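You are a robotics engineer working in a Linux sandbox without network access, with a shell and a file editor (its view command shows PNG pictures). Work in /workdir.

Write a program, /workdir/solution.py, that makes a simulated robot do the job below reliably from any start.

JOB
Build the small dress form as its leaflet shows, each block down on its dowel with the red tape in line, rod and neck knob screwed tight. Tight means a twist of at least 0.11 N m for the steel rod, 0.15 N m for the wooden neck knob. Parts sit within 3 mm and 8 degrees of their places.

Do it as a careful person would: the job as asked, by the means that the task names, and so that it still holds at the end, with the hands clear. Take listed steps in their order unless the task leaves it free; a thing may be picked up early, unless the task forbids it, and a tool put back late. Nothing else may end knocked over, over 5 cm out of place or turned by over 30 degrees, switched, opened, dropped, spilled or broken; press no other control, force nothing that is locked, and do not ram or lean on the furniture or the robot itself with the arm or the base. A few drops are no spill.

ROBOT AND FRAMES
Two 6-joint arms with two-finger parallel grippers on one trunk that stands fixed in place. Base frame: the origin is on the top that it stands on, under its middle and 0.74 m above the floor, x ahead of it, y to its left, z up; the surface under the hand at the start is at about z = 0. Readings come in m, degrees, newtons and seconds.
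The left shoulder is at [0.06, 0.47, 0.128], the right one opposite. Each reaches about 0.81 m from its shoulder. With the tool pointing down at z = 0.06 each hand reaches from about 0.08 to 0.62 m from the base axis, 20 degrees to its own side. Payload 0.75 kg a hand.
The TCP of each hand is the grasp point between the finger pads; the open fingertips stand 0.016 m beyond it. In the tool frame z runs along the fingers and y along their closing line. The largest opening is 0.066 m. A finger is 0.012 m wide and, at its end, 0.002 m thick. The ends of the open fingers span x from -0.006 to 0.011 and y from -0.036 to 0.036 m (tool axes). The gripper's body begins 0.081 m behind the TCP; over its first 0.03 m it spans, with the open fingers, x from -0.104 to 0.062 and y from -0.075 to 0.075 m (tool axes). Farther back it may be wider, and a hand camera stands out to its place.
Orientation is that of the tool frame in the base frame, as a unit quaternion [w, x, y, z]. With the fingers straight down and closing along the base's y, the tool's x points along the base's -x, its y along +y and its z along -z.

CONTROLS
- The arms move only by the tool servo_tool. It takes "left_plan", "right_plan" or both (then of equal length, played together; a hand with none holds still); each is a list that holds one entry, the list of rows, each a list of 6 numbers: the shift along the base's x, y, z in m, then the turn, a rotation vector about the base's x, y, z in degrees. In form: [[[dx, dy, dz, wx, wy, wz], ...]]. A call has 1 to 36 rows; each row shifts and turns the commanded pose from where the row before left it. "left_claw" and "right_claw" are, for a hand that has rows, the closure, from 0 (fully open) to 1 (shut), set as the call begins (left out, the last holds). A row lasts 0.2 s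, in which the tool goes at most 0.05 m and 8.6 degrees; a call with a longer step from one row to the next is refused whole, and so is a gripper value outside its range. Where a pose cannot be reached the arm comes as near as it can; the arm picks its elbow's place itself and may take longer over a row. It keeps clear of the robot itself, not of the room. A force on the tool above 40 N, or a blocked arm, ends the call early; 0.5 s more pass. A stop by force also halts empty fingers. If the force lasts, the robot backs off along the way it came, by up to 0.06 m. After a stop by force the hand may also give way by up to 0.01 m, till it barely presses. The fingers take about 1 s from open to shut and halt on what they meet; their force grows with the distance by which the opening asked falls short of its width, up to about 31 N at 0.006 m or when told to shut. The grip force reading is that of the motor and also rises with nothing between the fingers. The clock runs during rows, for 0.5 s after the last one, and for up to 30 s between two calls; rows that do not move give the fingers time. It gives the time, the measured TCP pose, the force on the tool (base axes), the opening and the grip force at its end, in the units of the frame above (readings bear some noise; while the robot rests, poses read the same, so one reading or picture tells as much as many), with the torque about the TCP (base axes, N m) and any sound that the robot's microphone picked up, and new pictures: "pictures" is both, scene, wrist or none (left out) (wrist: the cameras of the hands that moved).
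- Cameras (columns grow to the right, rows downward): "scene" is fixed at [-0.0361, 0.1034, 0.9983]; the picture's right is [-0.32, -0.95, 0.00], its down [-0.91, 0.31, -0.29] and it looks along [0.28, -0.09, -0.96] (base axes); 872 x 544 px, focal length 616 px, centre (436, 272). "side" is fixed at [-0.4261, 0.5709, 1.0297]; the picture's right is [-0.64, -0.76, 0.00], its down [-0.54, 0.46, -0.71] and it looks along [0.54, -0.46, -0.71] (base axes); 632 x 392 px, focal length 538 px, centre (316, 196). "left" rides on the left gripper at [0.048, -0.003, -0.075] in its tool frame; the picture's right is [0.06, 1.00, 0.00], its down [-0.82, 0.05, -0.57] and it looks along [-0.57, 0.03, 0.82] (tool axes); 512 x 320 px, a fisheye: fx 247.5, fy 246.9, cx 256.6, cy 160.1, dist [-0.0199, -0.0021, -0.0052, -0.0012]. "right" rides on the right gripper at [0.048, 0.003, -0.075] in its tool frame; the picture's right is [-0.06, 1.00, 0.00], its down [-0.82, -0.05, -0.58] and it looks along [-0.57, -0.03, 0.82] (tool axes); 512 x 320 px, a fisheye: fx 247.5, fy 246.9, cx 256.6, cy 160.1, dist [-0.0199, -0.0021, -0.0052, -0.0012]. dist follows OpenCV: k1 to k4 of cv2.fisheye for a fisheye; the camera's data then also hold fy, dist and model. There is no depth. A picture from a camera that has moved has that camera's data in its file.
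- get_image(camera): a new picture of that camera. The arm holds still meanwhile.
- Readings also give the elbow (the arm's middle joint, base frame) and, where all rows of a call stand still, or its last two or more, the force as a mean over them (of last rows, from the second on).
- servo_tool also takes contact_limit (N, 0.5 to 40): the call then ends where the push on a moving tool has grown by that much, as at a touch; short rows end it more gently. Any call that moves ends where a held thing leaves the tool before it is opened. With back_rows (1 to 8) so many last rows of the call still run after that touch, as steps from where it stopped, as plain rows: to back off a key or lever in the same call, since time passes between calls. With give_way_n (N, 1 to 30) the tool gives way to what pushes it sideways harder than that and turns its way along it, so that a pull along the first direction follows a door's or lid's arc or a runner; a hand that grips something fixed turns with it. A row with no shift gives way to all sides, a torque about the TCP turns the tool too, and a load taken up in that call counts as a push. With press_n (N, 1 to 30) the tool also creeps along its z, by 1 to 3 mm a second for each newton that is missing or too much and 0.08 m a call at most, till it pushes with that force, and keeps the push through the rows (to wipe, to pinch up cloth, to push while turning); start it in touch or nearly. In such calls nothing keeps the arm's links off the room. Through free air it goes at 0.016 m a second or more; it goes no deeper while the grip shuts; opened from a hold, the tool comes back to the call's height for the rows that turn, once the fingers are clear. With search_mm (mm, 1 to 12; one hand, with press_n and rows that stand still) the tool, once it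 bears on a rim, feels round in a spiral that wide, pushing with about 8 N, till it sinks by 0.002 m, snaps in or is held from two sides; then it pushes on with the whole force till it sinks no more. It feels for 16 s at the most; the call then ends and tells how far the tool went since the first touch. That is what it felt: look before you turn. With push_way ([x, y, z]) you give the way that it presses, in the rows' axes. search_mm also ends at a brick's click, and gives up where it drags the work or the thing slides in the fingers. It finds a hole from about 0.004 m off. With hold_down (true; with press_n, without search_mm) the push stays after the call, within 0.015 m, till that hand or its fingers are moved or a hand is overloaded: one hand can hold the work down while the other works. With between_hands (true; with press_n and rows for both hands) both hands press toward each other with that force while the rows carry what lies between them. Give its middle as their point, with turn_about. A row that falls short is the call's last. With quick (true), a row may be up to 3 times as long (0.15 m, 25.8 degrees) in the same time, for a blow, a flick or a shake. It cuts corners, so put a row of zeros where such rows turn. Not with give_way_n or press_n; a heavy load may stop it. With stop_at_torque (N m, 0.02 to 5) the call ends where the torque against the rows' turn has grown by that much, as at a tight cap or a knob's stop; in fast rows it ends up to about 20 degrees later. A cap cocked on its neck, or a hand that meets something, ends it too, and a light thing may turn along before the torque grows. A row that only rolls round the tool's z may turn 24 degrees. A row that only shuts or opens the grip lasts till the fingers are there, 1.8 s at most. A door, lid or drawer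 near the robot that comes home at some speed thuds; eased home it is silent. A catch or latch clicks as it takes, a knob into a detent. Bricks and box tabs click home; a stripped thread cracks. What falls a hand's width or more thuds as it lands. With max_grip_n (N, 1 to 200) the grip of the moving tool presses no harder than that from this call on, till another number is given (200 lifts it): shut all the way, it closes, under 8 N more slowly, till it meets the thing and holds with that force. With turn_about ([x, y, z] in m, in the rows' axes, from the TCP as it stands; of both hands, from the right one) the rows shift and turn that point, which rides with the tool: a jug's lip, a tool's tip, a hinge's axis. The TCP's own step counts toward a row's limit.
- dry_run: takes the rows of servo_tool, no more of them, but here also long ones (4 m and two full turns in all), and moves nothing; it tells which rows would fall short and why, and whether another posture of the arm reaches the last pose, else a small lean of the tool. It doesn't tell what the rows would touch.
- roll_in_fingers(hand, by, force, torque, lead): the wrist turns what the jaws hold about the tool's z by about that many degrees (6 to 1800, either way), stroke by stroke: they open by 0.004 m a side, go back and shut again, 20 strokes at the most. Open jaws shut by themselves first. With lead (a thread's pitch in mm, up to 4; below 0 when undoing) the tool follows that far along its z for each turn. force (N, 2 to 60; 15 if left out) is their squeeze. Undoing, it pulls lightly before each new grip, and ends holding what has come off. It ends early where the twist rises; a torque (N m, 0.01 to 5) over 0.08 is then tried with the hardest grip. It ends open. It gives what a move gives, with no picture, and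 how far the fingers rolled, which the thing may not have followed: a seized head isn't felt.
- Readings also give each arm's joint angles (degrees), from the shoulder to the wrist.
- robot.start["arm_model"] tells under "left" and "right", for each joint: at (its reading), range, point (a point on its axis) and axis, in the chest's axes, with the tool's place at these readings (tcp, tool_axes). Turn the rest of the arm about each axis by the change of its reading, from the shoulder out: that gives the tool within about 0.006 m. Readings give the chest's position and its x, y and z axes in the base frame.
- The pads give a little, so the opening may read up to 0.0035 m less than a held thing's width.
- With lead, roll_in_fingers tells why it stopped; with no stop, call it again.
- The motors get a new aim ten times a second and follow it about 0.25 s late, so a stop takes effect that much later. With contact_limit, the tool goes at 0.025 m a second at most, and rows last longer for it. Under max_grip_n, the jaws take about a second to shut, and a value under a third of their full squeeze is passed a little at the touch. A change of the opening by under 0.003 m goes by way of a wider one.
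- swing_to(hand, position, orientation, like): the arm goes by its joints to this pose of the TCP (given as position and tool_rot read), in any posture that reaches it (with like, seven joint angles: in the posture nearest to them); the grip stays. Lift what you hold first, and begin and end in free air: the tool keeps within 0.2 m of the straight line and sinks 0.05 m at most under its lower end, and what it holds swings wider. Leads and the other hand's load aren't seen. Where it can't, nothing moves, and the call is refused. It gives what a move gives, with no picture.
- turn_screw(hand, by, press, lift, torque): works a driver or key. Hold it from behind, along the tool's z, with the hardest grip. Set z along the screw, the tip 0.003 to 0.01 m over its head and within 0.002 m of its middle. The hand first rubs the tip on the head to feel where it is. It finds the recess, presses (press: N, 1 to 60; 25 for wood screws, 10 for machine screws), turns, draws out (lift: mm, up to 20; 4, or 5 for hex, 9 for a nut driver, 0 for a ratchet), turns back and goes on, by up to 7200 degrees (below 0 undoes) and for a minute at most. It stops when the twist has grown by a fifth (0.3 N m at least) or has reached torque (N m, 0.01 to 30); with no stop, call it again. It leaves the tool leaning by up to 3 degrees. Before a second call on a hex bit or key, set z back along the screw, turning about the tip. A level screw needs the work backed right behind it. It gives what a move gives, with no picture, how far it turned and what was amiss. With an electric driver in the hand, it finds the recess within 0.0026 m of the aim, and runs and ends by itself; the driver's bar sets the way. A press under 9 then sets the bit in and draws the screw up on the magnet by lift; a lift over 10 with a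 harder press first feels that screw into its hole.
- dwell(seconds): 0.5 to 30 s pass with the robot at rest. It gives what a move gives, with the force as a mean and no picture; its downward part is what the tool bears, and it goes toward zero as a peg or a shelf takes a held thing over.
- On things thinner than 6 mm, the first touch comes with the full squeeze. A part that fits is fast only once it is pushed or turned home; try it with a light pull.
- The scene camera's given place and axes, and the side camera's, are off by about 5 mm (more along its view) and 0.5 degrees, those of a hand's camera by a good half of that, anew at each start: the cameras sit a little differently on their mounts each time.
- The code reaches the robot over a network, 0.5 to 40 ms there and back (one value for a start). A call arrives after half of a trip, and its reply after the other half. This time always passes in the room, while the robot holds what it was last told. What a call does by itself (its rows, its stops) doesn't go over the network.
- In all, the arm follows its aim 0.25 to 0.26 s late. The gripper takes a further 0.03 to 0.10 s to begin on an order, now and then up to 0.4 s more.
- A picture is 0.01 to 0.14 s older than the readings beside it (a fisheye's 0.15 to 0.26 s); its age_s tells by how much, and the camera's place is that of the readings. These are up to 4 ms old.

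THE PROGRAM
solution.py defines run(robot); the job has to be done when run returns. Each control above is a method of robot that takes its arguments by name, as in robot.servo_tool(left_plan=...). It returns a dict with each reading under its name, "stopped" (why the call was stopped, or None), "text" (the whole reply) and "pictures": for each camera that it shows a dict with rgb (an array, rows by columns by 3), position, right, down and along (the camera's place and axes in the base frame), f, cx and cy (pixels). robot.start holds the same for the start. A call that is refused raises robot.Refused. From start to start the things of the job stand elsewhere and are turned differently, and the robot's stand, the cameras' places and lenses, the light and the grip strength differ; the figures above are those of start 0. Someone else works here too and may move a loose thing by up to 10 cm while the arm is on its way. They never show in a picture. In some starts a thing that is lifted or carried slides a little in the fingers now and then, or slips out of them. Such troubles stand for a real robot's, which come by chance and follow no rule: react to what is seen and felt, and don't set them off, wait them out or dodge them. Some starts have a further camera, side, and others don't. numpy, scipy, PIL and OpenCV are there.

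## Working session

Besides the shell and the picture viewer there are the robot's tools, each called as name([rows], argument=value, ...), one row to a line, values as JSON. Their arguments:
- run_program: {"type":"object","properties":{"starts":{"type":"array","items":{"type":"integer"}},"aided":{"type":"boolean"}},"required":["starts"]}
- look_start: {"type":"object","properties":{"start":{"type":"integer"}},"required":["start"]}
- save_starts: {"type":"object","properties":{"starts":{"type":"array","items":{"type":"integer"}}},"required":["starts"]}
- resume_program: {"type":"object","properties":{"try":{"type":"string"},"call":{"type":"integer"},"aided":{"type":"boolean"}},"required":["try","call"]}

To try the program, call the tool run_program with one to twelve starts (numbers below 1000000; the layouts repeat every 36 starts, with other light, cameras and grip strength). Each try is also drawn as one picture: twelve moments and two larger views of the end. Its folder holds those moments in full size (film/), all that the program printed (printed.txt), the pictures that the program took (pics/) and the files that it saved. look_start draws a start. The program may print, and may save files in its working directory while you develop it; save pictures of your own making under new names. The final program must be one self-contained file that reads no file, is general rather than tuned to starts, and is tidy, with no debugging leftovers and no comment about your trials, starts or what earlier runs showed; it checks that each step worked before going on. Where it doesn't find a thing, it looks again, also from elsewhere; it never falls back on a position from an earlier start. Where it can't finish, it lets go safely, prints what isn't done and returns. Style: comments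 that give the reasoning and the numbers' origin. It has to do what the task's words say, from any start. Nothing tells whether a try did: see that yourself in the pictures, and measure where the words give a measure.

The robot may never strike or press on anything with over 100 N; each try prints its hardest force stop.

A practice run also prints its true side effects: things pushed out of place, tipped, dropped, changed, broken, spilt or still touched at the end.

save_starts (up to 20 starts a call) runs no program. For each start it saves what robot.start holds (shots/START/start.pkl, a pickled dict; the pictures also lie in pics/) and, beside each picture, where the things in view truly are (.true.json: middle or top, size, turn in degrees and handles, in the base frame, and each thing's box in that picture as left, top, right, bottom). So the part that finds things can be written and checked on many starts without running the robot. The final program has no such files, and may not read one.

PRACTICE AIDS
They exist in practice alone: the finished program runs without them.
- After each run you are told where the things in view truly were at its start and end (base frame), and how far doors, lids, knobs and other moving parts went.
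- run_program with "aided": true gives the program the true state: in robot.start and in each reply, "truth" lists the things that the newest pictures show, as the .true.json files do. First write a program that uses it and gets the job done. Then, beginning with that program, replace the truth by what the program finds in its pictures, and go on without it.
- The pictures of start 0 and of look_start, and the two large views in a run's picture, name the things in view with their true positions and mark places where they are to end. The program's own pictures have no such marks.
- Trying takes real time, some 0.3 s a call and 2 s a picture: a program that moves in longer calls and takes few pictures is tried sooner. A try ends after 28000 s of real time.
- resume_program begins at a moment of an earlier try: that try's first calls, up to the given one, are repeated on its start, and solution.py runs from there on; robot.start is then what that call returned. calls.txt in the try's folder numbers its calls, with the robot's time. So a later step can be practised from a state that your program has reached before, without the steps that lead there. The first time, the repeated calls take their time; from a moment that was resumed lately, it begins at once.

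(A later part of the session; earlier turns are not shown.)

View /tmp/m84.png

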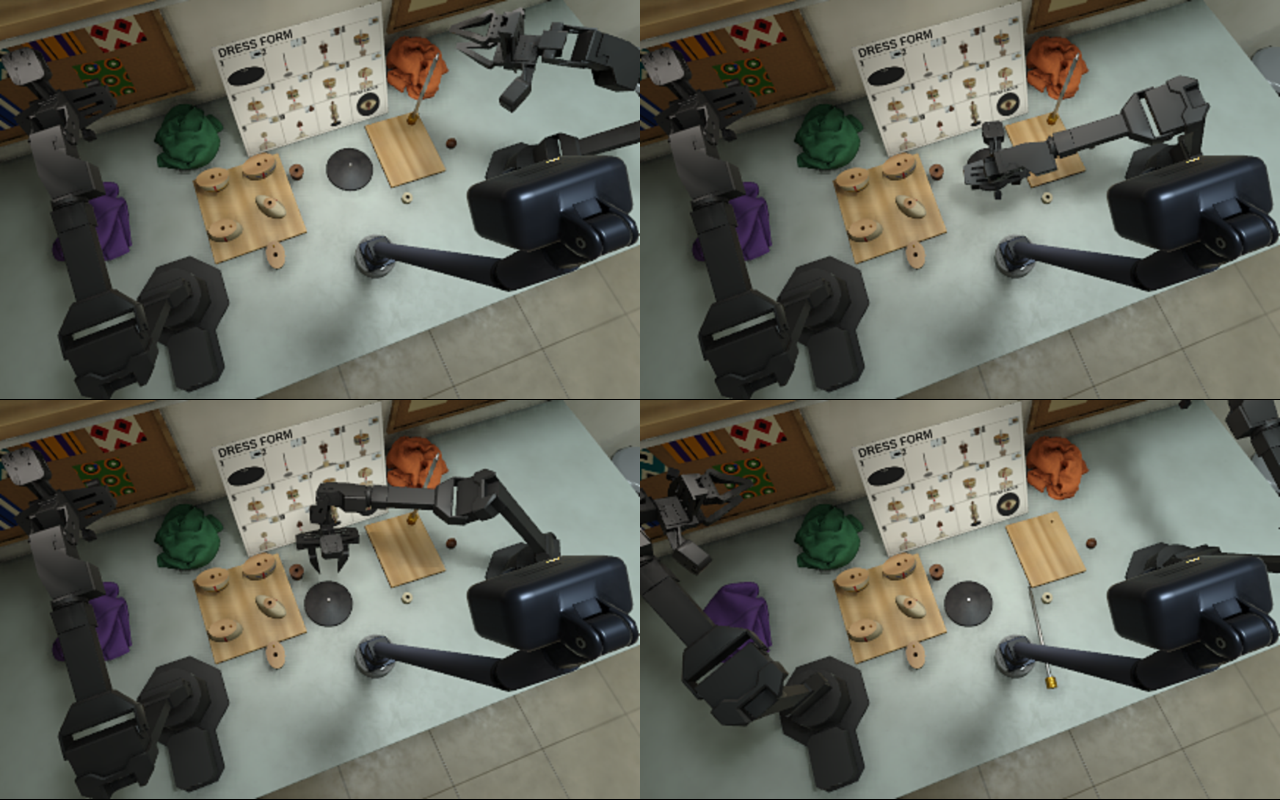

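```bash
cd /workdir; cat src/h_build.py
```

```text
# ----------------------------------------------------------------------------------- the job

STROKE = 160  # the wrist's roll to either side
# Both threads are M8 (1.25 mm a turn) and 7.5 mm long: six turns, the last 60 degrees of them snug.
PITCH, FREE_RUN, FULL_RUN = 0.00125, 2100, 2160
# The task's twists (N m), and on top of them twice the largest error of a mean of three readings.
ROD_TWIST, KNOB_TWIST, TWIST_MARGIN = 0.11, 0.15, 0.1
SEATED = 0.004  # about halfway between a block on its seat and one on top of the dowel
ATTEMPTS = 7
SOCKET = Part('rod', 13, [(0, 12.8), (24, 12.8)], 'brass')


class Form:
    """The mounted parts as one shape in the foot's axes, as far as they are within reach of a height."""

    is_block = True

    def __init__(self, mounted, z, reach):
        self.mounted, self.height = mounted, 2 * z  # half the height is what a fit takes for the middle
        edges = np.concatenate([part.shape.edges + np.outer((1, 0, 0, 0), (0, 0, height))
                                for part, height in mounted.items()])
        drawn = np.concatenate([part.shape.drawn for part in mounted])
        seams = [height for part, height in mounted.items() if part.shape.is_block][1:]  # they hardly show
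        keep = (np.abs(edges[:, 0, Z] - z) < reach) & (np.abs(edges[:, 0, Z, None] - seams) > 1e-4).all(1)
        self.edges, self.drawn = edges[keep], drawn[keep]

    def contains(self, points):
        return np.any([part.shape.contains(points - (0, 0, height)) for part, height in self.mounted.items()], 0)


class Build(Bench):
    """The leaflet's steps. Each can be begun again from wherever a failed attempt has left things."""

    def __init__(self, robot):
        super().__init__(robot)
        self.foot, self.rod, *self.stack, self.knob = self.parts
        # The rod's socket sits on the foot's hub, 22 mm up, and is 24 mm high; the rest is stacked.
        heights = np.cumsum([0, 0.022, 0.024] + [part.shape.height for part in self.stack])
        self.seat_heights = dict(zip(self.parts, heights))
        self.rod_top = heights[1] + self.rod.shape.height
        self.yaw = 0  # the way the blocks face
        self.turned = 0  # how far the screw in work has been turned since it took the thread

    # The form

    def seat(self, part):
        return shift(*self.foot.pose[:3, 3]) @ shift(z=self.seat_heights[part]) @ turn(Z, self.yaw)

    def stand_form(self):
        base = self.seat(self.foot)
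        for part, height in self.mounted.items():
            part.pose = base @ shift(z=height)

    def mount(self, part, above=0):
        self.mounted[part] = self.seat_heights[part] + above
        self.stand_form()

    def way_down(self, part, hover):
        """From so far over the stud or the rod's tip down to the part's seat."""
        top = self.foot.shape.height if part is self.rod else self.rod_top
        return shift(z=np.linspace(top + hover - self.seat_heights[part], 0, 7)) @ self.seat(part)

    def on_axis(self, pose):
        return length(pose[:2, 3] - self.foot.pose[:2, 3]) < 0.008 and lean_of(pose) < 25

    def nearest_arm(self, part):
        return min(self.arms, key=lambda arm: length(part.middle - arm.shoulder))

    def locate(self, views, doubt, z, reach=1):
        return fit(Form(self.mounted, z, reach), self.seat(self.foot), views, doubt, self.known() + self.held())

    def track(self, views, z=0):
        """Follows the form, which shifts a little on the table as it is worked on."""
        pose, score = self.locate(views, (0.003, 0.003, 0.001, 0, 0, 5), z)
        print('      track', round(score, 2), between(self.seat(self.foot), pose) * MM)  #DEV
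        if score < POOR_FIT:
            self.snap(self.foot, self.foot.pose, views)  #DEV
            self.foot.lose()
            raise Trouble('the form is not where it was')
        self.foot.pose, self.yaw = pose, yaw_of(pose)
        self.stand_form()

    def registered(self, views, z):
        """Those of the views that show the form at that height, each shifted so that it is right there.

        What error is left in the calibration then drops out of a held part's offset from the form."""
        usable = []
        for view in views:
            pose, score = self.locate([view], [0.002] * 3 + [0] * 3, z, reach=0.1)
            print('      register', view.camera.name, round(score, 2), between(self.foot.pose, pose)[:3] * 1e3)  #DEV
            if score > FAIR_FIT:
                view.jitter[:3] -= pose[:3, 3] - self.foot.pose[:3, 3]
                view.place()
                usable.append(view)
        return usable

    def sight(self, arm):
        """Measures the held part against the form, with the other hand looking on from two sides or more.

        Returns the views, and those of them that are registered."""
        part, spot = arm.held, (arm.tool @ arm.hold)[:3, 3]
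        views = self.look(arm.camera, self.scene)
        self.measure_hold(arm, views[0])
        exact = self.registered(views, spot[Z])
        for count in range(5):
            if count < 2 or len(exact) < 3:
                with contextlib.suppress(Trouble):
                    views += self.watch(arm.other, spot, views[2:])
                    exact += self.registered(views[-1:], spot[Z])
        self.check_grip(arm)
        if len(exact) < 2:
            raise Trouble('the form is not where it was')
        pose, count = agreed_pose(part.shape, arm.tool @ arm.hold, views, exact, self.known(part))
        print('      hold', part.name, count, between(arm.tool @ arm.hold, pose) * MM, self.versus(part, pose))  #DEV
        self.snap(part, pose, views)  #DEV
        if count < 2:
            raise Trouble(f'the {part.name} does not sit in the fingers as it should')
        arm.hold = inverse(arm.tool) @ pose
        return views, exact

    def check_way_round(self, arm, views):
        """Close views from the side tell a block's front from its back and its top from its underside
        more surely than those from above did."""
        part = arm.held
        middle = shift(z=part.shape.height / 2)
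        twins = middle @ np.array([np.eye(4), turn(Z, 180), turn(X, 180), turn(Y, 180)]) @ inverse(middle)
        which = likeliest(part.shape, arm.tool @ arm.hold @ twins, [[view] for view in views], self.known(), 0.02)[0]
        if which:
            arm.hold = arm.hold @ twins[which]
            raise Trouble(f'the {part.name} is the wrong way round in the fingers')

    def align(self, arm, hover):
        """Brings the held part so near to the pose that the rest of the way needs no new look."""
        for _ in range(4):
            arm.settle(hover @ inverse(arm.hold), within=0.0015)
            views, _ = self.sight(arm)
            if arm.held.shape.is_block:
                self.check_way_round(arm, views)
            miss = between(arm.tool @ arm.hold, hover)
            if length(miss[:3]) < 0.005 and length(miss[3:5]) < 5:
                return
            self.park(arm.other)
        raise Trouble(f'the {arm.held.name} does not come into line with the form')

    def easiest(self, part, path, screwed, solids=None, besides=0):
        """The arm and grasp for a part that is at the start of its path, and the path as suits them."""
        strains = self.varied(besides + fitting_strain(self.arms, part, path, solids or self.solids(part), screwed))
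        if np.isinf(strains.min()):
            raise Trouble(f'no hand can get at the {part.name}')
        arm, grasp, guise = np.unravel_index(strains.argmin(), strains.shape)
        return self.arms[arm], grasps(part)[grasp], guises(part.shape, path)[:, guise]

    def reach_round(self, arm, handle, tools):
        """Sets the open fingers round a part of the form, in the first of the tool's poses.

        Returns these poses, shifted to where the form is seen to be from just before it."""
        around = shift(*-self.foot.middle) @ tools
        arm.grip(opening_for(handle))
        self.move(arm, self.backed_off(arm, handle, tools[0]))
        self.track(self.look(arm.camera, self.scene), tools[0, Z, 3])
        tools = shift(*self.foot.middle) @ around
        arm.settle(tools[0])
        return tools

    @contextlib.contextmanager
    def gripping(self, arm, handle):
        """Holds a part of the form for one move of the hand."""
        try:
            arm.width = handle.width
            arm.grip(0)
            self.check_grip(arm)
            yield
            self.check_grip(arm)
        finally:
            arm.relax()
            arm.grip(opening_for(handle))

    def leave(self, arm, handle):
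        """Draws the open fingers back and looks where that has left the form."""
        spot = arm.tool[:3, 3]
        arm.line(self.backed_off(arm, handle, arm.tool))
        self.track(self.inspect(arm, spot), spot[Z])

    def take(self, part, path, screwed=False):
        """Fetches the part, or grips it where it is if a failed attempt has left it on the form."""
        if not self.on_axis(part.pose):
            return self.fetch(part, path, screwed)
        here = level(part.pose) if part.shape.is_block else shift(*part.pose[:3, 3]) @ turn(Z, self.yaw)
        askew = abs(wrapped(yaw_of(here) - self.yaw)) > 40
        onward = [here] if askew else path if screwed else path[-1:]
        arm, grasp, path = self.easiest(part, np.concatenate([[here], onward]), screwed)
        part.pose = path[0]
        self.pick(arm, part, grasp)
        if askew:
            raise Trouble(f'the {part.name} faces the wrong way and has to come off again')
        return arm, path[1:]

    # The foot

    def way_into_reach(self):
        """The free straight way to the best site for the form, or None if its own is nearly as good."""
        here = self.foot.pose[:3, 3]
        sites = here + np.array([(0, 0, 0)] + list(itertools.product(*[np.arange(-0.2, 0.201, 0.008)] * 2, [0])))
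        ways = np.linspace(here, sites, 12, axis=1)
        spare = beside(ways + (0, 0, 0.004), self.boards + self.obstacles(*self.mounted)) - self.foot.shape.radius
        free = (spare.min(1) > min(spare[0, 0] - 0.002, 0.005)) & (length(sites) > min(length(here) - 1e-4, 0.16))
        reach = {arm: length((sites - arm.shoulder)[:, :2]) for arm in self.arms}
        least = np.minimum(*reach.values())
        # The wrist gets 0.45 m out over the knob and 0.49 m over the rod; the trunk wants 0.19 m.
        cost = (length(sites - here) + 6 * (least - 0.42).clip(0) + 20 * (least - 0.44).clip(0)
                + 2 * (reach[self.nearest_arm(self.rod)] - 0.465).clip(0, 0.04)
                + 2 * (0.015 - spare[:, -1]).clip(0) + 2 * (0.19 - length(sites)).clip(0))
        best = np.where(free, cost, np.inf).argmin()
        print('  foot', here * 1e3, sites[best] * 1e3, least[[0, best]] * 1e3, cost[[0, best]] * 1e3, spare[best].min().round(3))  #DEV
        return ways[best] - here if cost[best] < cost[0] - 0.06 else None

    def slide(self, way):
        """Drags the form, which is too heavy to lift: the bare foot by its stud, later by the rod's socket."""
        bare = self.rod not in self.mounted
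        part, handle = (self.foot, self.foot) if bare else (self.rod, SOCKET)
        path = shift(*way.T) @ self.seat(part)
        under_the_blocks = fitting_strain(self.arms, handle, path[:1], self.solids(part), bare)
        arm, grasp, path = self.easiest(handle, path, bare, self.solids(*self.mounted), under_the_blocks)
        start, *_, goal = self.reach_round(arm, handle, path @ grasp)
        with self.gripping(arm, handle):
            # The soft arm trails by up to 4 cm, so it then aims as far beyond.
            arm.line(goal, pace=0.006, learn=False)
            arm.line(shift(*(goal - arm.tool)[:2, 3]) @ goal, pace=0.004, learn=False)
            print('      slid', between(goal, arm.tool) * MM, arm.force)  #DEV
            self.foot.pose = shift(*(arm.tool - start)[:2, 3]) @ self.foot.pose
            self.stand_form()
        self.leave(arm, handle)

    def place_form(self):
        """Rod and knob have to be turned from straight above, which the arms can only do near their
        own side. Where the form stands too far out, it is slid nearer."""
        self.track(self.inspect(self.nearest_arm(self.foot), self.foot.middle))
        for _ in range(3):
            way = self.way_into_reach()
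            if way is None:
                return
            self.slide(way)

    # The rod and the knob

    def start_screw(self, part):
        """Sets the part on its thread and gives it the first turn.

        It drops 4 mm into the thread's lead-in only if it is within a millimetre, which is about as
        well as it can be aimed; else it stays on the rim and is lifted and aimed again."""
        if not self.on_axis(part.pose):
            self.place_form()
        arm, path = self.take(part, self.way_down(part, 0.008), screwed=True)
        hover = path[0]
        if not self.on_axis(arm.tool @ arm.hold):
            self.move(arm, hover @ inverse(arm.hold))
        for attempt in range(9):
            self.align(arm, hover)
            rim = shift(*self.dice.normal(0, 0.0006 * (attempt > 1), 2), -0.008) @ hover
            arm.settle(shift(z=0.0025) @ rim @ inverse(arm.hold), within=0.0005)
            sunk = 0.0055 - self.steer(arm, shift(z=-0.0055) @ rim, pace=0.003, start=shift(z=0.0025) @ rim)
            self.tell(arm, f'down sunk {sunk * 1e3:.1f}')  #DEV
            if (sunk > 0.0018 or attempt % 3 == 2) and self.takes_thread(arm, rim):
                arm.relax()
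                arm.held = None
                arm.grip(opening_for(part))
                return
        raise Trouble(f'the {part.name} does not take the thread')

    def takes_thread(self, arm, rim):
        """Turns the held part under a light push, then tries it with a light pull."""
        part, start = arm.held, arm.angles[5]
        self.park(arm.other)
        self.steer(arm, shift(z=-0.008) @ rim, pace=0.003)
        self.turned = STROKE - start
        self.mount(part, (FULL_RUN - self.turned) / 360 * PITCH)  # from now on it must not be carried off
        arm.roll(STROKE, pace=12)
        self.tell(arm, 'rolled')  #DEV
        low = arm.tool @ arm.hold
        if self.steer(arm, shift(z=0.008) @ low, pace=0.004) < -0.0045:
            self.steer(arm, low, pace=0.004)
            return True
        del self.mounted[part]
        part.pose = None
        arm.roll(start)
        return False

    def stroke(self, part, by, **options):
        """Turns a screw from above by that many degrees; returns whether its twist stopped the hand."""
        arm, grasp, (pose,) = self.easiest(part, self.seat(part)[None], screwed=True)
        if length(between(arm.tool, pose @ grasp)[:3]) > 0.02:
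            arm.grip(FULL_OPENING)
            self.move(arm, pose @ grasp)
        # A grip off the axis would rock the form. Two looks half a turn apart find the axis best.
        views = []
        for angle in (180 - STROKE, -STROKE):
            arm.roll(angle)
            views += self.look(arm.camera)
        self.track(views, arm.tool[Z, 3])
        arm.settle(self.seat(part) @ turn(Z, yaw_of(arm.tool) + 180 - self.yaw) @ grasp, within=0.0008)
        with self.gripping(arm, part):
            start = arm.angles[5]
            self.turned += by
            stopped = arm.roll(start + by, **options)
            self.turned -= start + by - arm.angles[5]
            self.tell(arm, f'stroke {self.turned:.0f} {stopped}', part)  #DEV
        self.mount(part, max(FULL_RUN - self.turned, 0) / 360 * PITCH)
        return stopped

    def screw_on(self, part):
        """Runs the part down till it is nearly snug. The turns are counted, because fingers that turn
        on against the stop roll off the part and drag the form with them."""
        if part not in self.mounted:
            self.start_screw(part)
        for _ in range(12):
            if self.turned < FREE_RUN - 10:
                self.stroke(part, min(FREE_RUN - self.turned, 2 * STROKE), stop_at_torque=0.06)

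    def swing(self, arm, tools, enough=np.inf):
        """Swings the hand round the form, till the mean of three readings of the twist is enough.

        Returns that mean for each step from the third on."""
        twists = []
        for start, tool in zip(tools, tools[1:]):
            if len(twists) < 3 or np.mean(twists[-3:]) < enough:
                arm.line(tool, learn=False, start=start)
                twists.append(arm.twist(self.foot.middle))
        self.tell(arm, f'swing {np.round(twists, 2).tolist()}', list(self.mounted)[-1])  #DEV
        return np.convolve(twists, np.ones(3) / 3, 'valid')

    def tighten(self, part, handle, asked):
        """From above the pads slip at about the twists asked for, so a screw is tightened from the side,
        by its widest place. A swing with open fingers tells how much of the reading is friction."""
        arm, grasp, way_back = self.easiest(handle, self.seat(part) @ turn(Z, np.linspace(0, 40, 9)), False,
                                            self.solids(part) + part.solids()[1:])
        tools = self.reach_round(arm, handle, way_back[::-1] @ grasp)
        friction, margin = self.swing(arm, tools).mean(), TWIST_MARGIN
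        arm.travel(arm.angles_for(tools[::-1]))
        for _ in range(20):
            arm.settle(tools[0])
            with self.gripping(arm, handle):
                twists = self.swing(arm, tools, friction + asked + margin) - friction
            arm.travel(arm.angles_for(tools[len(twists) + 2::-1]))
            if twists[-1] >= asked + margin:
                print(f'The {part.name} is tightened with {twists[-1]:.2f} N m.')
                return self.leave(arm, handle)
            if twists.max() > asked:  # weak fingers slip short of the margin; repeated readings make up for it
                margin *= 0.7
        raise Trouble(f'the {part.name} does not come tight')

    def fit_rod(self, rod):
        self.screw_on(rod)
        self.tighten(rod, SOCKET, ROD_TWIST)

    def fit_knob(self, knob):
        self.screw_on(knob)
        self.tighten(knob, knob, KNOB_TWIST)

    # The riser, the blocks and the neck piece

    def facing(self):
        """The first block may face any way; takes the way that saves the most changes of grasp."""
        turns, total = np.arange(0, 360, 10), 0
        blocks = [part for part in self.known() if part.shape.is_block]
        for k, block in enumerate(blocks):
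            solids = self.solids(*blocks[:k + 1])
            here = handling_strain(self.arms, block, block.pose[None], solids)[0]
            last = np.array([fitting_strain(self.arms, block, path, solids, False)
                             for path in self.way_down(block, 0.012) @ turn(Z, turns)[:, None]])
            total += np.minimum((here + 2 * last).min((1, 2, 3)), 1 + 2 * last.min((1, 2, 3)))
        return self.yaw + turns[total.argmin()]

    def lower(self, arm, pose, by):
        """Whether the held part goes down that far from the pose; the soft arm gives way where it does not."""
        arm.settle(pose @ inverse(arm.hold))
        return self.steer(arm, shift(z=-by) @ pose, pace=0.004, start=pose) < 0.006

    def enter(self, arm, path):
        """Gets the held part over the rod's thin tip and past its shoulder, 20 mm lower. The bore has
        2.3 mm of play on the tip, so a part that stays on the shoulder is tried a little to each side."""
        hover, over_shoulder = path[0], shift(z=-0.022) @ path[0]
        to_each_side = shift(*0.0015 * turn(Z, [0, 180, 60, 240, 120, 300])[:, :3, X].T) @ over_shoulder
        self.move(arm, hover @ inverse(arm.hold))
        for _ in range(4):
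            self.align(arm, hover)
            if not self.fits_through(arm, shift(z=np.linspace(0, hover[Z, 3] - path[-1, Z, 3], 25)) @ path[-1]):
                raise Trouble(f'the {arm.held.name} has slid too far in the fingers')
            self.park(arm.other)
            if self.lower(arm, hover, 0.022) and any(self.lower(arm, pose, 0.02) for pose in [over_shoulder, *to_each_side]):
                return
        raise Trouble(f'the {arm.held.name} does not go onto the rod')

    def note_yaw(self, views, z):
        """The blocks turn freely on the riser, so the next one may take them along."""
        pose, score = self.locate(views, (0.001, 0.001, 0.001, 0, 0, 4), z)
        print('      yaw', round(score, 2), round(wrapped(yaw_of(pose) - self.yaw), 1), self.true_yaws(yaw_of(pose)))  #DEV
        if score > POOR_FIT and any(part.shape.is_block for part in self.mounted):
            self.yaw = yaw_of(pose)
            self.stand_form()

    def press_home(self, arm, seat, twists):
        """A block that misses the dowel stays 7 mm high on it. It is then lifted and tried with a
        twist, as turning it there would drag the blocks below along."""
        is_block = arm.held.shape.is_block
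        for twist in twists if is_block else [0]:
            self.steer(arm, shift(z=0.016 if is_block else 0.006) @ seat @ turn(Z, twist))
            if self.steer(arm, shift(z=-0.004) @ seat @ turn(Z, twist), pace=0.004) < 0.004 + SEATED:
                return

    def thread(self, part):
        """Slides the part down the rod, and lets go once it is seen on its seat."""
        if part is self.stack[1]:
            self.yaw = yaw_of(part.pose) if self.on_axis(part.pose) else self.facing()
        arm, path = self.take(part, self.way_down(part, 0.012))
        if not self.on_axis(arm.tool @ arm.hold):
            self.enter(arm, path)
        for twists in ([0], [0, 3, -3], [0, -4, 4, -8, 8], [2, -2, 6, -6, 11, -11]):
            seat = self.seat(part) if part.shape.is_block else path[-1]
            self.press_home(arm, seat, twists)
            _, exact = self.sight(arm)
            above = (arm.tool @ arm.hold)[Z, 3] - seat[Z, 3]
            self.tell(arm, f'above {above * 1e3:.1f} seat {self.seat_heights[part]:.3f}')  #DEV
            if above < SEATED:
                self.park(arm.other)
                self.let_go(arm)
                self.mount(part)
            self.note_yaw(exact, seat[Z, 3])
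            if part in self.mounted:
                return
        raise Trouble(f'the {part.name} stays {above * 1000:.0f} mm above its seat')

    # Setbacks

    def empty_hands(self):
        """Takes a held part off the form, straight up, and stands it on the table before letting go."""
        for arm in self.arms:
            part = arm.held
            with contextlib.suppress(Trouble, self.robot.Refused):
                if part and part not in self.mounted and arm.opening > 0.003:
                    pose = arm.tool @ arm.hold
                    way_up = self.way_down(part, 0.012)[0, :3, 3] - pose[:3, 3]
                    if length(way_up[:2]) < 0.03 and way_up[Z] > 0.003:
                        self.park(arm.other)
                        self.steer(arm, shift(*way_up) @ pose)
                    self.put_aside(arm)
            if arm.held:
                with contextlib.suppress(Trouble):
                    self.let_go(arm)
                arm.held, part.pose, part.last_place = None, None, arm.tool[:3, 3]

    def recover(self, part):
        """Frees the hands, finds the form again and looks whether the part in work is on it."""
        self.empty_hands()
        for arm in self.arms:
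            self.park(arm)
        if self.foot.pose is not None:
            self.refit(self.foot, self.look(self.scene), doubt=(0.004, 0.004, 0))
        self.find(self.foot)
        self.stand_form()
        if part.pose is not None and not self.on_axis(part.pose):
            return
        seat = shift(z=0.004) @ self.seat(part)
        views = self.inspect(self.nearest_arm(self.foot), seat[:3, 3] + (0, 0, 0.012))
        yaws = turn(Z, np.arange(0, 360, 20 if part.shape.is_block else 360))
        score, _, pose = max(contest([(part, guess) for guess in seat @ yaws], views, self.known(part), 0.004),
                             key=lambda result: result[0])
        print('      on form', part.name, round(score, 2), between(seat, pose) * MM)  #DEV
        self.snap(part, pose, views)  #DEV
        if score > FAIR_FIT and self.on_axis(pose):
            part.pose = pose
        elif part.pose is not None:
            self.mounted.pop(part, None)
            part.lose()

    def persist(self, part):
        """Mounts a part; after trouble, begins anew from what is then seen."""
        step = {self.rod: self.fit_rod, self.knob: self.fit_knob}.get(part, self.thread)
        for self.setbacks in range(ATTEMPTS):
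            try:
                if self.setbacks:
                    self.recover(part)
                self.find(self.foot)
                self.find(part)
                return step(part)
            except (Trouble, self.robot.Refused) as trouble:
                print(f'{part.name}, attempt {self.setbacks + 1}: {trouble}')
        raise Hopeless(f'{ATTEMPTS} attempts at the {part.name} failed')

    def withdraw(self):
        self.empty_hands()
        for arm in self.arms:
            with contextlib.suppress(Trouble, self.robot.Refused):
                self.park(arm)


def run(robot):
    build = Build(robot)
    to_do = build.parts[1:]
    try:
        build.get_bearings()
        save(build, 'bearings')  #DEV
        while to_do:
            build.persist(to_do[0])
            save(build, to_do[0].name)  #DEV
            to_do.pop(0)
        print('The dress form is built.')
    except (Trouble, Hopeless, robot.Refused) as reason:
        print(f"Not done: {', '.join(part.name for part in to_do)} ({reason}).")
    finally:
        build.withdraw()
```

```bash
cd /workdir; ls runs/024_start84/pics | grep png | tr '\n' ' '; cat src/g_bench.py
```

```text
000_left.png 000_right.png 000_scene.png 000_side.png 009_left.png 013_left.png 016_left.png 020_left.png 024_left.png 027_left.png 031_left.png 035_left.png 039_left.png 042_left.png 046_left.png 049_left.png 055_right.png 059_right.png 062_right.png 066_right.png 070_right.png 073_right.png 077_right.png 081_right.png 084_right.png 088_right.png 092_right.png 095_right.png 099_scene.png 103_right.png 106_right.png 111_right.png 112_scene.png 125_right.png 129_right.png 133_right.png 134_scene.png 143_right.png 151_right.png 152_scene.png 157_left.png 160_left.png 163_left.png 167_left.png 171_right.png 175_scene.png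 178_left.png 182_left.png 185_left.png 188_left.png 191_left.png 195_left.png 198_left.png 201_left.png 204_left.png 208_left.png 211_left.png 214_left.png 219_right.png 222_right.png 225_right.png 228_right.png 232_right.png 235_right.png 238_right.png 241_right.png 244_right.png 248_right.png 251_right.png 254_right.png 257_scene.png 260_left.png 263_left.png 266_left.png 270_left.png 273_left.png 276_left.png 279_left.png 282_left.png 286_left.png 289_left.png 292_left.png 295_left.png 300_right.png 303_right.png 306_right.png 309_right.png 312_right.png 315_right.png 319_right.png 322_right.png 325_right.png 328_right.png 331_right.png 334_right.png 338_scene.png # --------------------------------------------------------------------------------- the bench

# Joint angles of the right arm; the left one mirrors them. All keep the hand over the standing rod
# (0.286 m) and under the shelf, also on the way from one to the next, so they are safe before
# anything has been found. They swing every joint widely, for the calibration, and show each spot
# of the table five times or more.
PARKED = np.array([0, -32, 112, 0, 42, 0])
TOUR = np.array([
    (-25, -15, 94, 60, 96, 159), (-43, -30, 102, 64, 114, -12), (10, -32, 106, 58, 111, 15),
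    (71, -40, 101, 1, 113, 17), (60, 5, 80, -65, 101, 70), (103, -27, 114, -50, 57, 63),
    (73, 28, 43, -68, 105, -45), (75, 14, 64, -61, 101, -158), (75, -40, 96, -35, 93, -77),
    (67, -40, 114, -37, 44, -82), (59, 10, 60, 32, 93, 60), (45, 22, 42, 32, 98, -5)])


def level(pose):
    return shift(*pose[:3, 3]) @ turn(Z, yaw_of(pose))


class Bench:
    """What the robot knows of its workplace, and its ways of looking, moving and carrying in it."""

    def __init__(self, robot):
        self.robot = robot
        left, right = self.arms = Arm(robot, 'left'), Arm(robot, 'right')
        left.other, right.other = right, left
        self.scene = Camera('scene', robot.start['pictures']['scene'])
        self.parts = leaflet_parts()
        self.mounted = {self.parts[0]: 0}  # the parts of the form so far and their heights in it
        self.boards, self.fixtures, self.area = [], [], None
        self.dice, self.setbacks = np.random.default_rng(0), 0

    def varied(self, costs):
        """After a setback, chance has a say in each choice, so that the same mistake is not repeated."""
        return costs + self.dice.uniform(0, 0.4 * self.setbacks, np.shape(costs))

    # Looking

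    def look(self, *cameras):
        """The pause is for the pictures' age, up to 0.26 s."""
        self.arms[0].call('dwell', seconds=0.5)
        balls = np.vstack([arm.balls(laden=False) for arm in self.arms])
        return [View(camera, self.robot.get_image(camera=camera.name)['pictures'][camera.name]['rgb'], balls)
                for camera in cameras]

    def tour(self, swing=0, around=None):
        """Pictures of the whole table, or the five that best show what is around a point.

        With a swing (degrees at the waist) they are taken from other places than before."""
        stations = [(arm, angles) for arm in self.arms
                    for angles in (TOUR + (swing, 0, 0, 0, 0, 0)) * JOINT_SIGNS[arm.hand]]
        if around is not None:
            spots = np.array([carry(inverse(arm.tool_at(angles) @ arm.camera.mount), around[None])[0]
                              for arm, angles in stations])
            stations = [stations[k] for k in np.sort(np.argsort(length(spots) - unit(spots)[:, Z])[:5])]
        views = []
        for arm, angles in stations:
            self.park(arm.other)
            if not self.fixtures or self.room(arm, angles) > 0.02:
                self.go(arm, angles)
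                views += self.look(arm.camera)
        for arm in self.arms:
            self.park(arm)
        return views + self.look(self.scene)

    def get_bearings(self):
        """Lifts the fingers straight up, since the rod may stand anywhere, and looks all round."""
        for arm in sorted(self.arms, key=lambda arm: -abs(arm.tool[Y, 3])):
            waist = arm.angles[0]
            arm.travel([arm.angles_for(shift(*arm.tool[:2, 3], 0.355) @ pointing(waist, 40) @ turn(Z, waist))])
            self.park(arm)
        views = self.tour()
        try:
            leaflet = find_leaflet(calibrate(views))
        except Trouble:
            views += self.tour(swing=-5)
            leaflet = find_leaflet(calibrate(views))
        # The trunk and the arms' bases; then the leaflet, the wall it leans on and the shelf above.
        fixtures = [Solid(shift(x, y), (2 * radius, 2 * radius, 2 * height), radius)
                    for (x, y, _), sizes in [((0, 0, 0), ((0.055, 0.12), (0.035, 1)))]
                    + [(arm.shoulder, ((0.11, 0.02), (0.07, 0.05), (0.048, 0.17))) for arm in self.arms]
                    for radius, height in sizes]
        fixtures += [Solid(shift(leaflet) @ turn(Y, LEAFLET_LEAN) @ shift(0.1), (0.2, 2, 0.612)),
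                     Solid(shift(leaflet + 0.4), (0.4, 2, 2)), Solid(shift(leaflet + 0.11, 0, 0.68), (0.4, 2, 0.2))]
        self.area = (TABLE_GRID[..., X] < leaflet) & (beside(TABLE_GRID, fixtures) > 0.005)
        plane = top_view(views, BOARD_HEIGHT)
        self.boards = find_boards(plane, self.area)
        # The robot itself refuses to go within these balls round its arms' bases (as dry_run shows).
        keep_out = [Ball((*arm.shoulder[:2], 0.05), 0.128) for arm in self.arms]
        self.fixtures = fixtures + keep_out + find_clothes(plane, self.boards)
        self.survey(views, self.area)

    def survey(self, views, area):
        """Checks that the loose parts in view are still where they were, and finds the others."""
        def check_all():
            for part in self.known(*self.mounted):
                chosen = best_views(views, part.middle, 9)
                if len(chosen) > 3:
                    self.refit(part, chosen)

        check_all()
        find_parts(self.parts, views, area, self.boards)
        check_all()

    def find(self, part):
        """Looks for a lost part where it was last, since it is seldom over 10 cm away, then all over."""
        if part.pose is None and part.last_place is not None:
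            nearby = length((TABLE_GRID - part.last_place)[..., :2]) < 0.17
            self.survey(self.tour(around=part.last_place * (1, 1, 0)), self.area & nearby)
        for swing in (0, -5):
            if part.pose is None:
                self.survey(self.tour(swing), self.area)
        if part.pose is None:
            raise Hopeless(f'the {part.name} is nowhere to be seen')

    def known(self, *left_out):
        return [part for part in self.parts if part.pose is not None and part not in left_out]

    def refit(self, part, views, doubt=(0.003, 0.003, 0.002)):
        """Refines a resting part's pose; where the pictures do not show it there, it counts as lost."""
        shape, others = part.shape, self.known(part)
        spin = 4 * shape.is_block
        # On a board's edge one side of it would be up by the board's height; with less it stands flat.
        flat = np.radians(lean_of(part.pose)) * 2 * shape.radius < 0.65 * BOARD_HEIGHT
        for lean in (0, 8) if flat else (8,):
            pose, score = fit(shape, part.pose if lean else level(part.pose), views, (*doubt, lean, lean, lean or spin), others)
            print('      refit', part.name, round(score, 2), between(part.pose, pose) * MM)  #DEV
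            if score > POOR_FIT:
                part.pose = pose
                return
        part.lose()

    def review(self, part, views, **options):
        self.refit(part, views, **options)
        if part.pose is None:
            raise Trouble(f'the {part.name} is not where it was expected')

    def watch(self, arm, point, earlier):
        """A picture of the point from low down, near, and from another side than the earlier views."""
        heading, tilt, distance = (grid.ravel() for grid in np.meshgrid(
            np.arange(0, 360, 12), (0, 15, 30, 42), (0.17, 0.21, 0.26, 0.33)))
        mount = arm.camera.mount
        tools = shift(*point) @ pointing(heading, tilt) @ shift(*-(mount[:3, 3] + distance[:, None] * mount[:3, Z]).T)
        able = joint_room(arm.angles_for(tools)) > 3
        angles, sights = arm.angles_for(tools[able]), (tools[able] @ mount)[:, :3, 3] - point
        beams = np.pad(point + np.linspace(0.06 * unit(sights), sights, 8, axis=1), ((0, 0), (0, 0), (0, 1)))
        clear = np.minimum(gap(beams, self.solids()), gap_between(beams, arm.other.balls()))
        merit = 60 * clear.clip(None, 0.02) - 4 * distance[able] + tilt[able] / 100 + self.dice.uniform(0, 0.1, len(clear))
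        if earlier:
            merit += 0.8 * np.min([np.abs(np.cross(unit(sights), unit(view.eye - point))[:, Z]) for view in earlier], 0)
        merit[self.room(arm, angles) < 0.022] = -np.inf
        if merit.max(initial=-np.inf) == -np.inf:
            raise Trouble(f'the {arm.hand} hand has no room to look from')
        self.go(arm, angles[merit.argmax()])
        return self.look(arm.camera)

    def inspect(self, arm, point):
        """Two close pictures from different sides."""
        self.park(arm.other)
        views = self.watch(arm, point, [])
        return views + self.watch(arm, point, views)

    def held(self):
        return [arm.held.at(arm.tool @ arm.hold) for arm in self.arms if arm.held]

    def measure_hold(self, arm, view):
        """Finds from the hand's own view how the part sits in the fingers, if that shows it. Where it
        has slid, it has mostly swung between the pads."""
        part, expected = arm.held, arm.tool @ arm.hold
        fits = [fit(part.shape, pose, [view], [0.003] * 3 + [4] * 3, self.known(part))
                for pose in arm.tool @ turn(Y, [0, -10, 10, -22, 22, -38, 38]) @ arm.hold]
        pose, score = max(fits, key=lambda found: found[1] - 0.003 * length(between(expected, found[0])[3:]))
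        print('      own', part.name, round(score, 2), between(expected, pose) * MM)  #DEV
        if score > FAIR_FIT:
            arm.hold = inverse(arm.tool) @ pose

    # Moving

    def solids(self, *left_out):
        return [TABLE] + self.boards + self.obstacles(*left_out)

    def obstacles(self, *left_out):
        return self.fixtures + [solid for part in self.known(*left_out) for solid in part.solids()]

    def room(self, arm, angles):
        balls = arm.balls(angles)
        return np.minimum(gap(balls, self.solids()), gap_between(balls, arm.other.balls()) - 0.01)

    def go(self, arm, angles):
        """To these joint angles; where the straight way is not free, by preference over the top."""
        if not self.fixtures:
            return arm.travel([angles])
        ends = arm.tool_at(np.array([arm.angles, angles]))
        lifts = np.maximum(ends[:, Z, 3].min() + np.arange(0.03, 0.36, 0.04)[:, None] - ends[:, Z, 3], 0.02)
        inward = shift(*-0.07 * unit(ends[:, :2, 3] - arm.shoulder[:2]).T)  # where the arm reaches higher
        raised, drawn_in = arm.angles_for(shift(z=lifts) @ np.array([ends, inward @ ends])[:, None])
        raised = np.where(joint_room(raised)[..., None] > 0, raised, drawn_in)
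        detours = [pair[joint_room(pair) > 0] for pair in raised]
        arm.travel(find_route(arm.angles, angles, detours, lambda path: self.room(arm, path), self.dice))

    def park(self, arm):
        if np.abs(arm.angles - PARKED).max() > 10:
            self.go(arm, PARKED)

    def move(self, arm, tool):
        self.park(arm.other)
        angles = arm.angles_for(tool)
        if joint_room(angles) < -3 or self.room(arm, angles) < -0.005:
            raise Trouble(f'the {arm.hand} arm cannot reach there')
        self.go(arm, angles)

    def backed_off(self, arm, part, tool, share=1):
        """The tool drawn back from the part along its fingers, as far as the arm can and has room."""
        tools = tool @ shift(z=-np.linspace(0, share * back_off_for(tool), 11))
        angles = arm.angles_for(tools)
        spare = gap(arm.balls(angles), self.obstacles(part, *self.mounted))
        able = (joint_room(angles) > 0) & (spare > min(spare[0] - 0.002, 0.003))
        return tools[np.cumprod(able[1:]).sum()]

    # Carrying

    def places(self, part):
        """Up to 20 roomy spots, well spread, where the part would stand flat on the table or a board."""
        spots = TABLE_GRID[::6, ::6][self.area[::6, ::6]]
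        spots = spots[(spots[:, X] > 0.08) & (np.abs(spots[:, Y]) < 0.36)]
        rim = (part.shape.radius + 0.015) * turn(Z, np.arange(0, 360, 20))[:, :3, X]
        on_board = (beside(spots[:, None] + rim, self.boards) < 0).mean(1)
        spots[:, Z] = BOARD_HEIGHT * on_board
        spare = beside(spots + (0, 0, 0.005), self.obstacles(part)) - part.shape.radius
        chosen = []
        for k in np.argsort(-spare.clip(None, 0.07) + self.dice.uniform(0, 0.02, len(spots))):
            if on_board[k] in (0, 1) and spare[k] > 0.015 and all(length(spots[k] - c) > 0.065 for c in chosen):
                chosen.append(spots[k])
        return shift(*np.reshape(chosen[:20], (-1, 3)).T)

    def pick(self, arm, part, grasp, width=None, opening=None):
        """Looks at the part once more from just before it, in case it was moved, and grips it."""
        tool = part.pose @ grasp
        arm.grip(opening or opening_for(part))
        self.move(arm, self.backed_off(arm, part, tool))
        self.review(part, self.look(arm.camera, self.scene))
        if length(between(tool, part.pose @ grasp) / ([0.01] * 3 + [15] * 3)) > 1:
            raise Trouble(f'the {part.name} is not quite where it was expected')
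        tool = part.pose @ grasp
        before = self.backed_off(arm, part, tool, 0.6)
        arm.line(before)
        arm.line(tool, start=before)
        arm.settle(tool, within=0.001)
        arm.grip(0)
        arm.held, arm.hold, arm.width, part.pose = part, inverse(arm.tool) @ part.pose, width or part.width, None
        print('    gripped', part.name, arm.opening, part.width, between(arm.tool, tool) * MM)  #DEV
        self.check_grip(arm)

    def check_grip(self, arm):
        """The opening reads up to 3.5 mm low, and the pads may bear on a wider place than planned."""
        if not -0.005 < arm.opening - arm.width < 0.011:
            raise Trouble(f'the fingers are {arm.opening * 1000:.0f} mm apart instead of {arm.width * 1000:.0f} mm')

    def fits_through(self, arm, poses):
        """Whether the arm, with the hold that it has, can take the part through these poses."""
        angles = arm.angles_for(poses @ inverse(arm.hold))
        return joint_room(angles).min() > -3 and gap(arm.balls(angles, laden=False), self.solids(arm.held)).min() > -0.001

    def steer(self, arm, pose, pace=0.012, start=None):
        """Takes the held part straight to the pose, touching or not; returns how far above it ends."""
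        arm.line(pose @ inverse(arm.hold), pace, False, None if start is None else start @ inverse(arm.hold))
        self.check_grip(arm)
        print('      steer', between(pose, arm.tool @ arm.hold) * MM, arm.force)  #DEV
        return (arm.tool @ arm.hold)[Z, 3] - pose[Z, 3]

    def let_go(self, arm):
        """Opens the fingers and draws them back."""
        part = arm.held
        arm.relax()
        part.pose, arm.held = arm.tool @ arm.hold, None
        arm.grip(opening_for(part))
        arm.line(self.backed_off(arm, part, arm.tool))

    def put_down(self, arm, pose):
        part, planned = arm.held, arm.hold
        self.move(arm, shift(z=LIFT) @ pose @ inverse(arm.hold))
        self.check_grip(arm)
        self.measure_hold(arm, *self.look(arm.camera))
        if not self.fits_through(arm, pose[None]):
            arm.hold = planned
        arm.settle(shift(z=0.01) @ pose @ inverse(arm.hold), within=0.002)
        self.steer(arm, shift(z=-0.003) @ pose, pace=0.005)
        self.let_go(arm)
        part.pose = shift(*part.pose[:2, 3] - pose[:2, 3]) @ pose
        self.refit(part, self.look(arm.camera, self.scene), doubt=(0.005, 0.005, 0.002))

    def put_aside(self, arm):
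        """Puts the held part in a roomy place, as nearly upright as the hand can: if it still leans by
        less than some 40 degrees, it tips onto its underside by itself."""
        part, places = arm.held, self.places(arm.held)
        fingers = inverse(arm.hold)[:3, Z]
        for lean in range(0, 181, 10):
            leaning = nudge(np.eye(4), np.r_[0, 0, 0, lean * unit(np.cross(fingers, (0, 0, -1)))])
            leaning[:3, 3] = -leaning[:3, Z] * part.grip
            leaning[Z, 3] -= carry(leaning, part.shape.edges[:, 0])[:, Z].min()
            poses = (places[:, None] @ turn(Z, np.arange(0, 360, 20)) @ leaning).reshape(-1, 4, 4)
            strains = self.varied(strain(arm, in_and_up(poses @ inverse(arm.hold)), opening_for(part), self.solids()))
            if np.isfinite(strains).any():
                print('    aside', part.name, lean, poses[strains.argmin()][:3, 3] * 1e3)  #DEV
                return self.put_down(arm, poses[strains.argmin()])
        raise Trouble(f'there is no place to put the {part.name}')

    def afloat(self, part):
        """The part's pose, raised if an error of the calibration has it sunk in the table or a board."""
        lowest = beside(carry(part.pose, part.shape.edges[:, 0]), [TABLE] + self.boards).min()
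        return shift(z=np.clip(SINK - lowest, 0, 0.006)) @ part.pose

    def dislodge(self, part):
        """Moves a part that none of the regular grasps suits: by any grasp, or else by a push."""
        holds, widths = makeshift_grasps(part, self.dice)
        opening = min(widths.max() + 0.014, FULL_OPENING)
        paths = in_and_up(self.afloat(part) @ holds)
        # The more the fingers point to the part's underside, the better the hand can stand it up.
        strains = np.array([strain(arm, paths, opening, self.solids(part)) for arm in self.arms]) + holds[:, Z, Z]
        if np.isinf(strains.min()):
            return self.shove(part)
        arm, best = np.unravel_index(strains.argmin(), strains.shape)
        print('  dislodge', part.name, arm, strains.min().round(2), widths[best], lean_of(part.pose).round())  #DEV
        self.pick(self.arms[arm], part, holds[best], widths[best], opening)
        self.lift(self.arms[arm])
        self.put_aside(self.arms[arm])

    def shove(self, part, count=6000):
        """Pushes the part some 45 mm, with the shut fingertips low on its side: if possible to where
        it can be gripped, else toward more room, but not against a board, which would slide along."""
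        solids, skin = self.solids(part), carry(self.afloat(part), part.shape.edges[:, 0])
        spot = np.r_[part.middle[:2], skin[:, Z].min() + 0.009]
        ways = turn(Z, np.arange(0, 360, 10))[:, :3, X]
        ends = shift(*0.045 * ways.T) @ self.afloat(part)
        outlook = (handling_strain(self.arms, part, ends, solids).min((1, 2, 3)).clip(None, 5)
                   - 100 * beside(spot + 0.045 * ways, self.obstacles(part))
                   + 20 * (gap(carry_balls(ends, part.shape.balls), self.boards) < -0.003))
        ways, outlook = np.resize(ways, (count, 3)), np.resize(outlook, count)
        starts = spot + ways * (((skin - spot) @ ways.T).min(0)[:, None] - 0.015)
        heading, tilt, roll = self.dice.uniform(0, (360, 60, 360), (count, 3)).T
        tools = pointing(heading, tilt) @ turn(Z, roll) @ shift(z=-FINGERTIP)
        paths = np.stack([shift(*(starts + along * ways + (0, 0, up)).T) @ tools
                          for along, up in ((0, 0.05), (0, 0), (0.03, 0), (0.06, 0), (0.045, 0.05))], 1)
        strains = outlook + [strain(arm, paths, 0, solids) + strain(arm, paths[:, :2], 0, part.solids())
                             for arm in self.arms]
        if np.isinf(strains.min()):
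            raise Trouble(f'no hand can get at the {part.name} where it is')
        arm, best = np.unravel_index(strains.argmin(), strains.shape)
        arm, path = self.arms[arm], paths[best]
        print('  shove', part.name, arm.hand, spot * 1e3, ways[best], outlook[best].round(1), lean_of(path[0]).round())  #DEV
        arm.grip(0)
        self.move(arm, path[0])
        for start, tool in zip(path, path[1:]):
            arm.line(tool, pace=0.005, learn=False, start=start)
        arm.grip(FULL_OPENING)
        part.lose()

    def lift(self, arm):
        arm.line(shift(z=LIFT) @ arm.tool)
        self.check_grip(arm)

    def fetch(self, part, path, screwed=False):
        """Gets the part into a hand that can take it along the path, if need be by putting it down
        and gripping it anew. Returns the arm and the path, turned as suits that arm if it is round."""
        for _ in range(7):
            self.find(part)
            solids = self.solids(part)
            here = self.varied(handling_strain(self.arms, part, self.afloat(part)[None], solids)[0])
            last = self.varied(fitting_strain(self.arms, part, path, solids, screwed))
            if np.isinf(last.min()):
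                raise Trouble(f'no hand could take the {part.name} to its place')
            plan = plan_transfer(self.arms, part, here, last, self.places(part), solids)
            if plan is None:
                self.dislodge(part)
                continue
            arm, grasp, part.pose, stop, guise = plan
            print('  fetch', part.name, arm.hand, tilt_of(grasp).round(), part.pose[:3, 3] * 1e3, lean_of(part.pose).round(), None if stop is None else (stop[:3, 3] * 1e3, lean_of(stop).round()))  #DEV
            self.pick(arm, part, grasp)
            self.lift(arm)
            if stop is None:
                return arm, guises(part.shape, path)[:, guise]
            self.put_down(arm, stop)
        raise Trouble(f'the {part.name} could not be brought into a grasp that suits')
```

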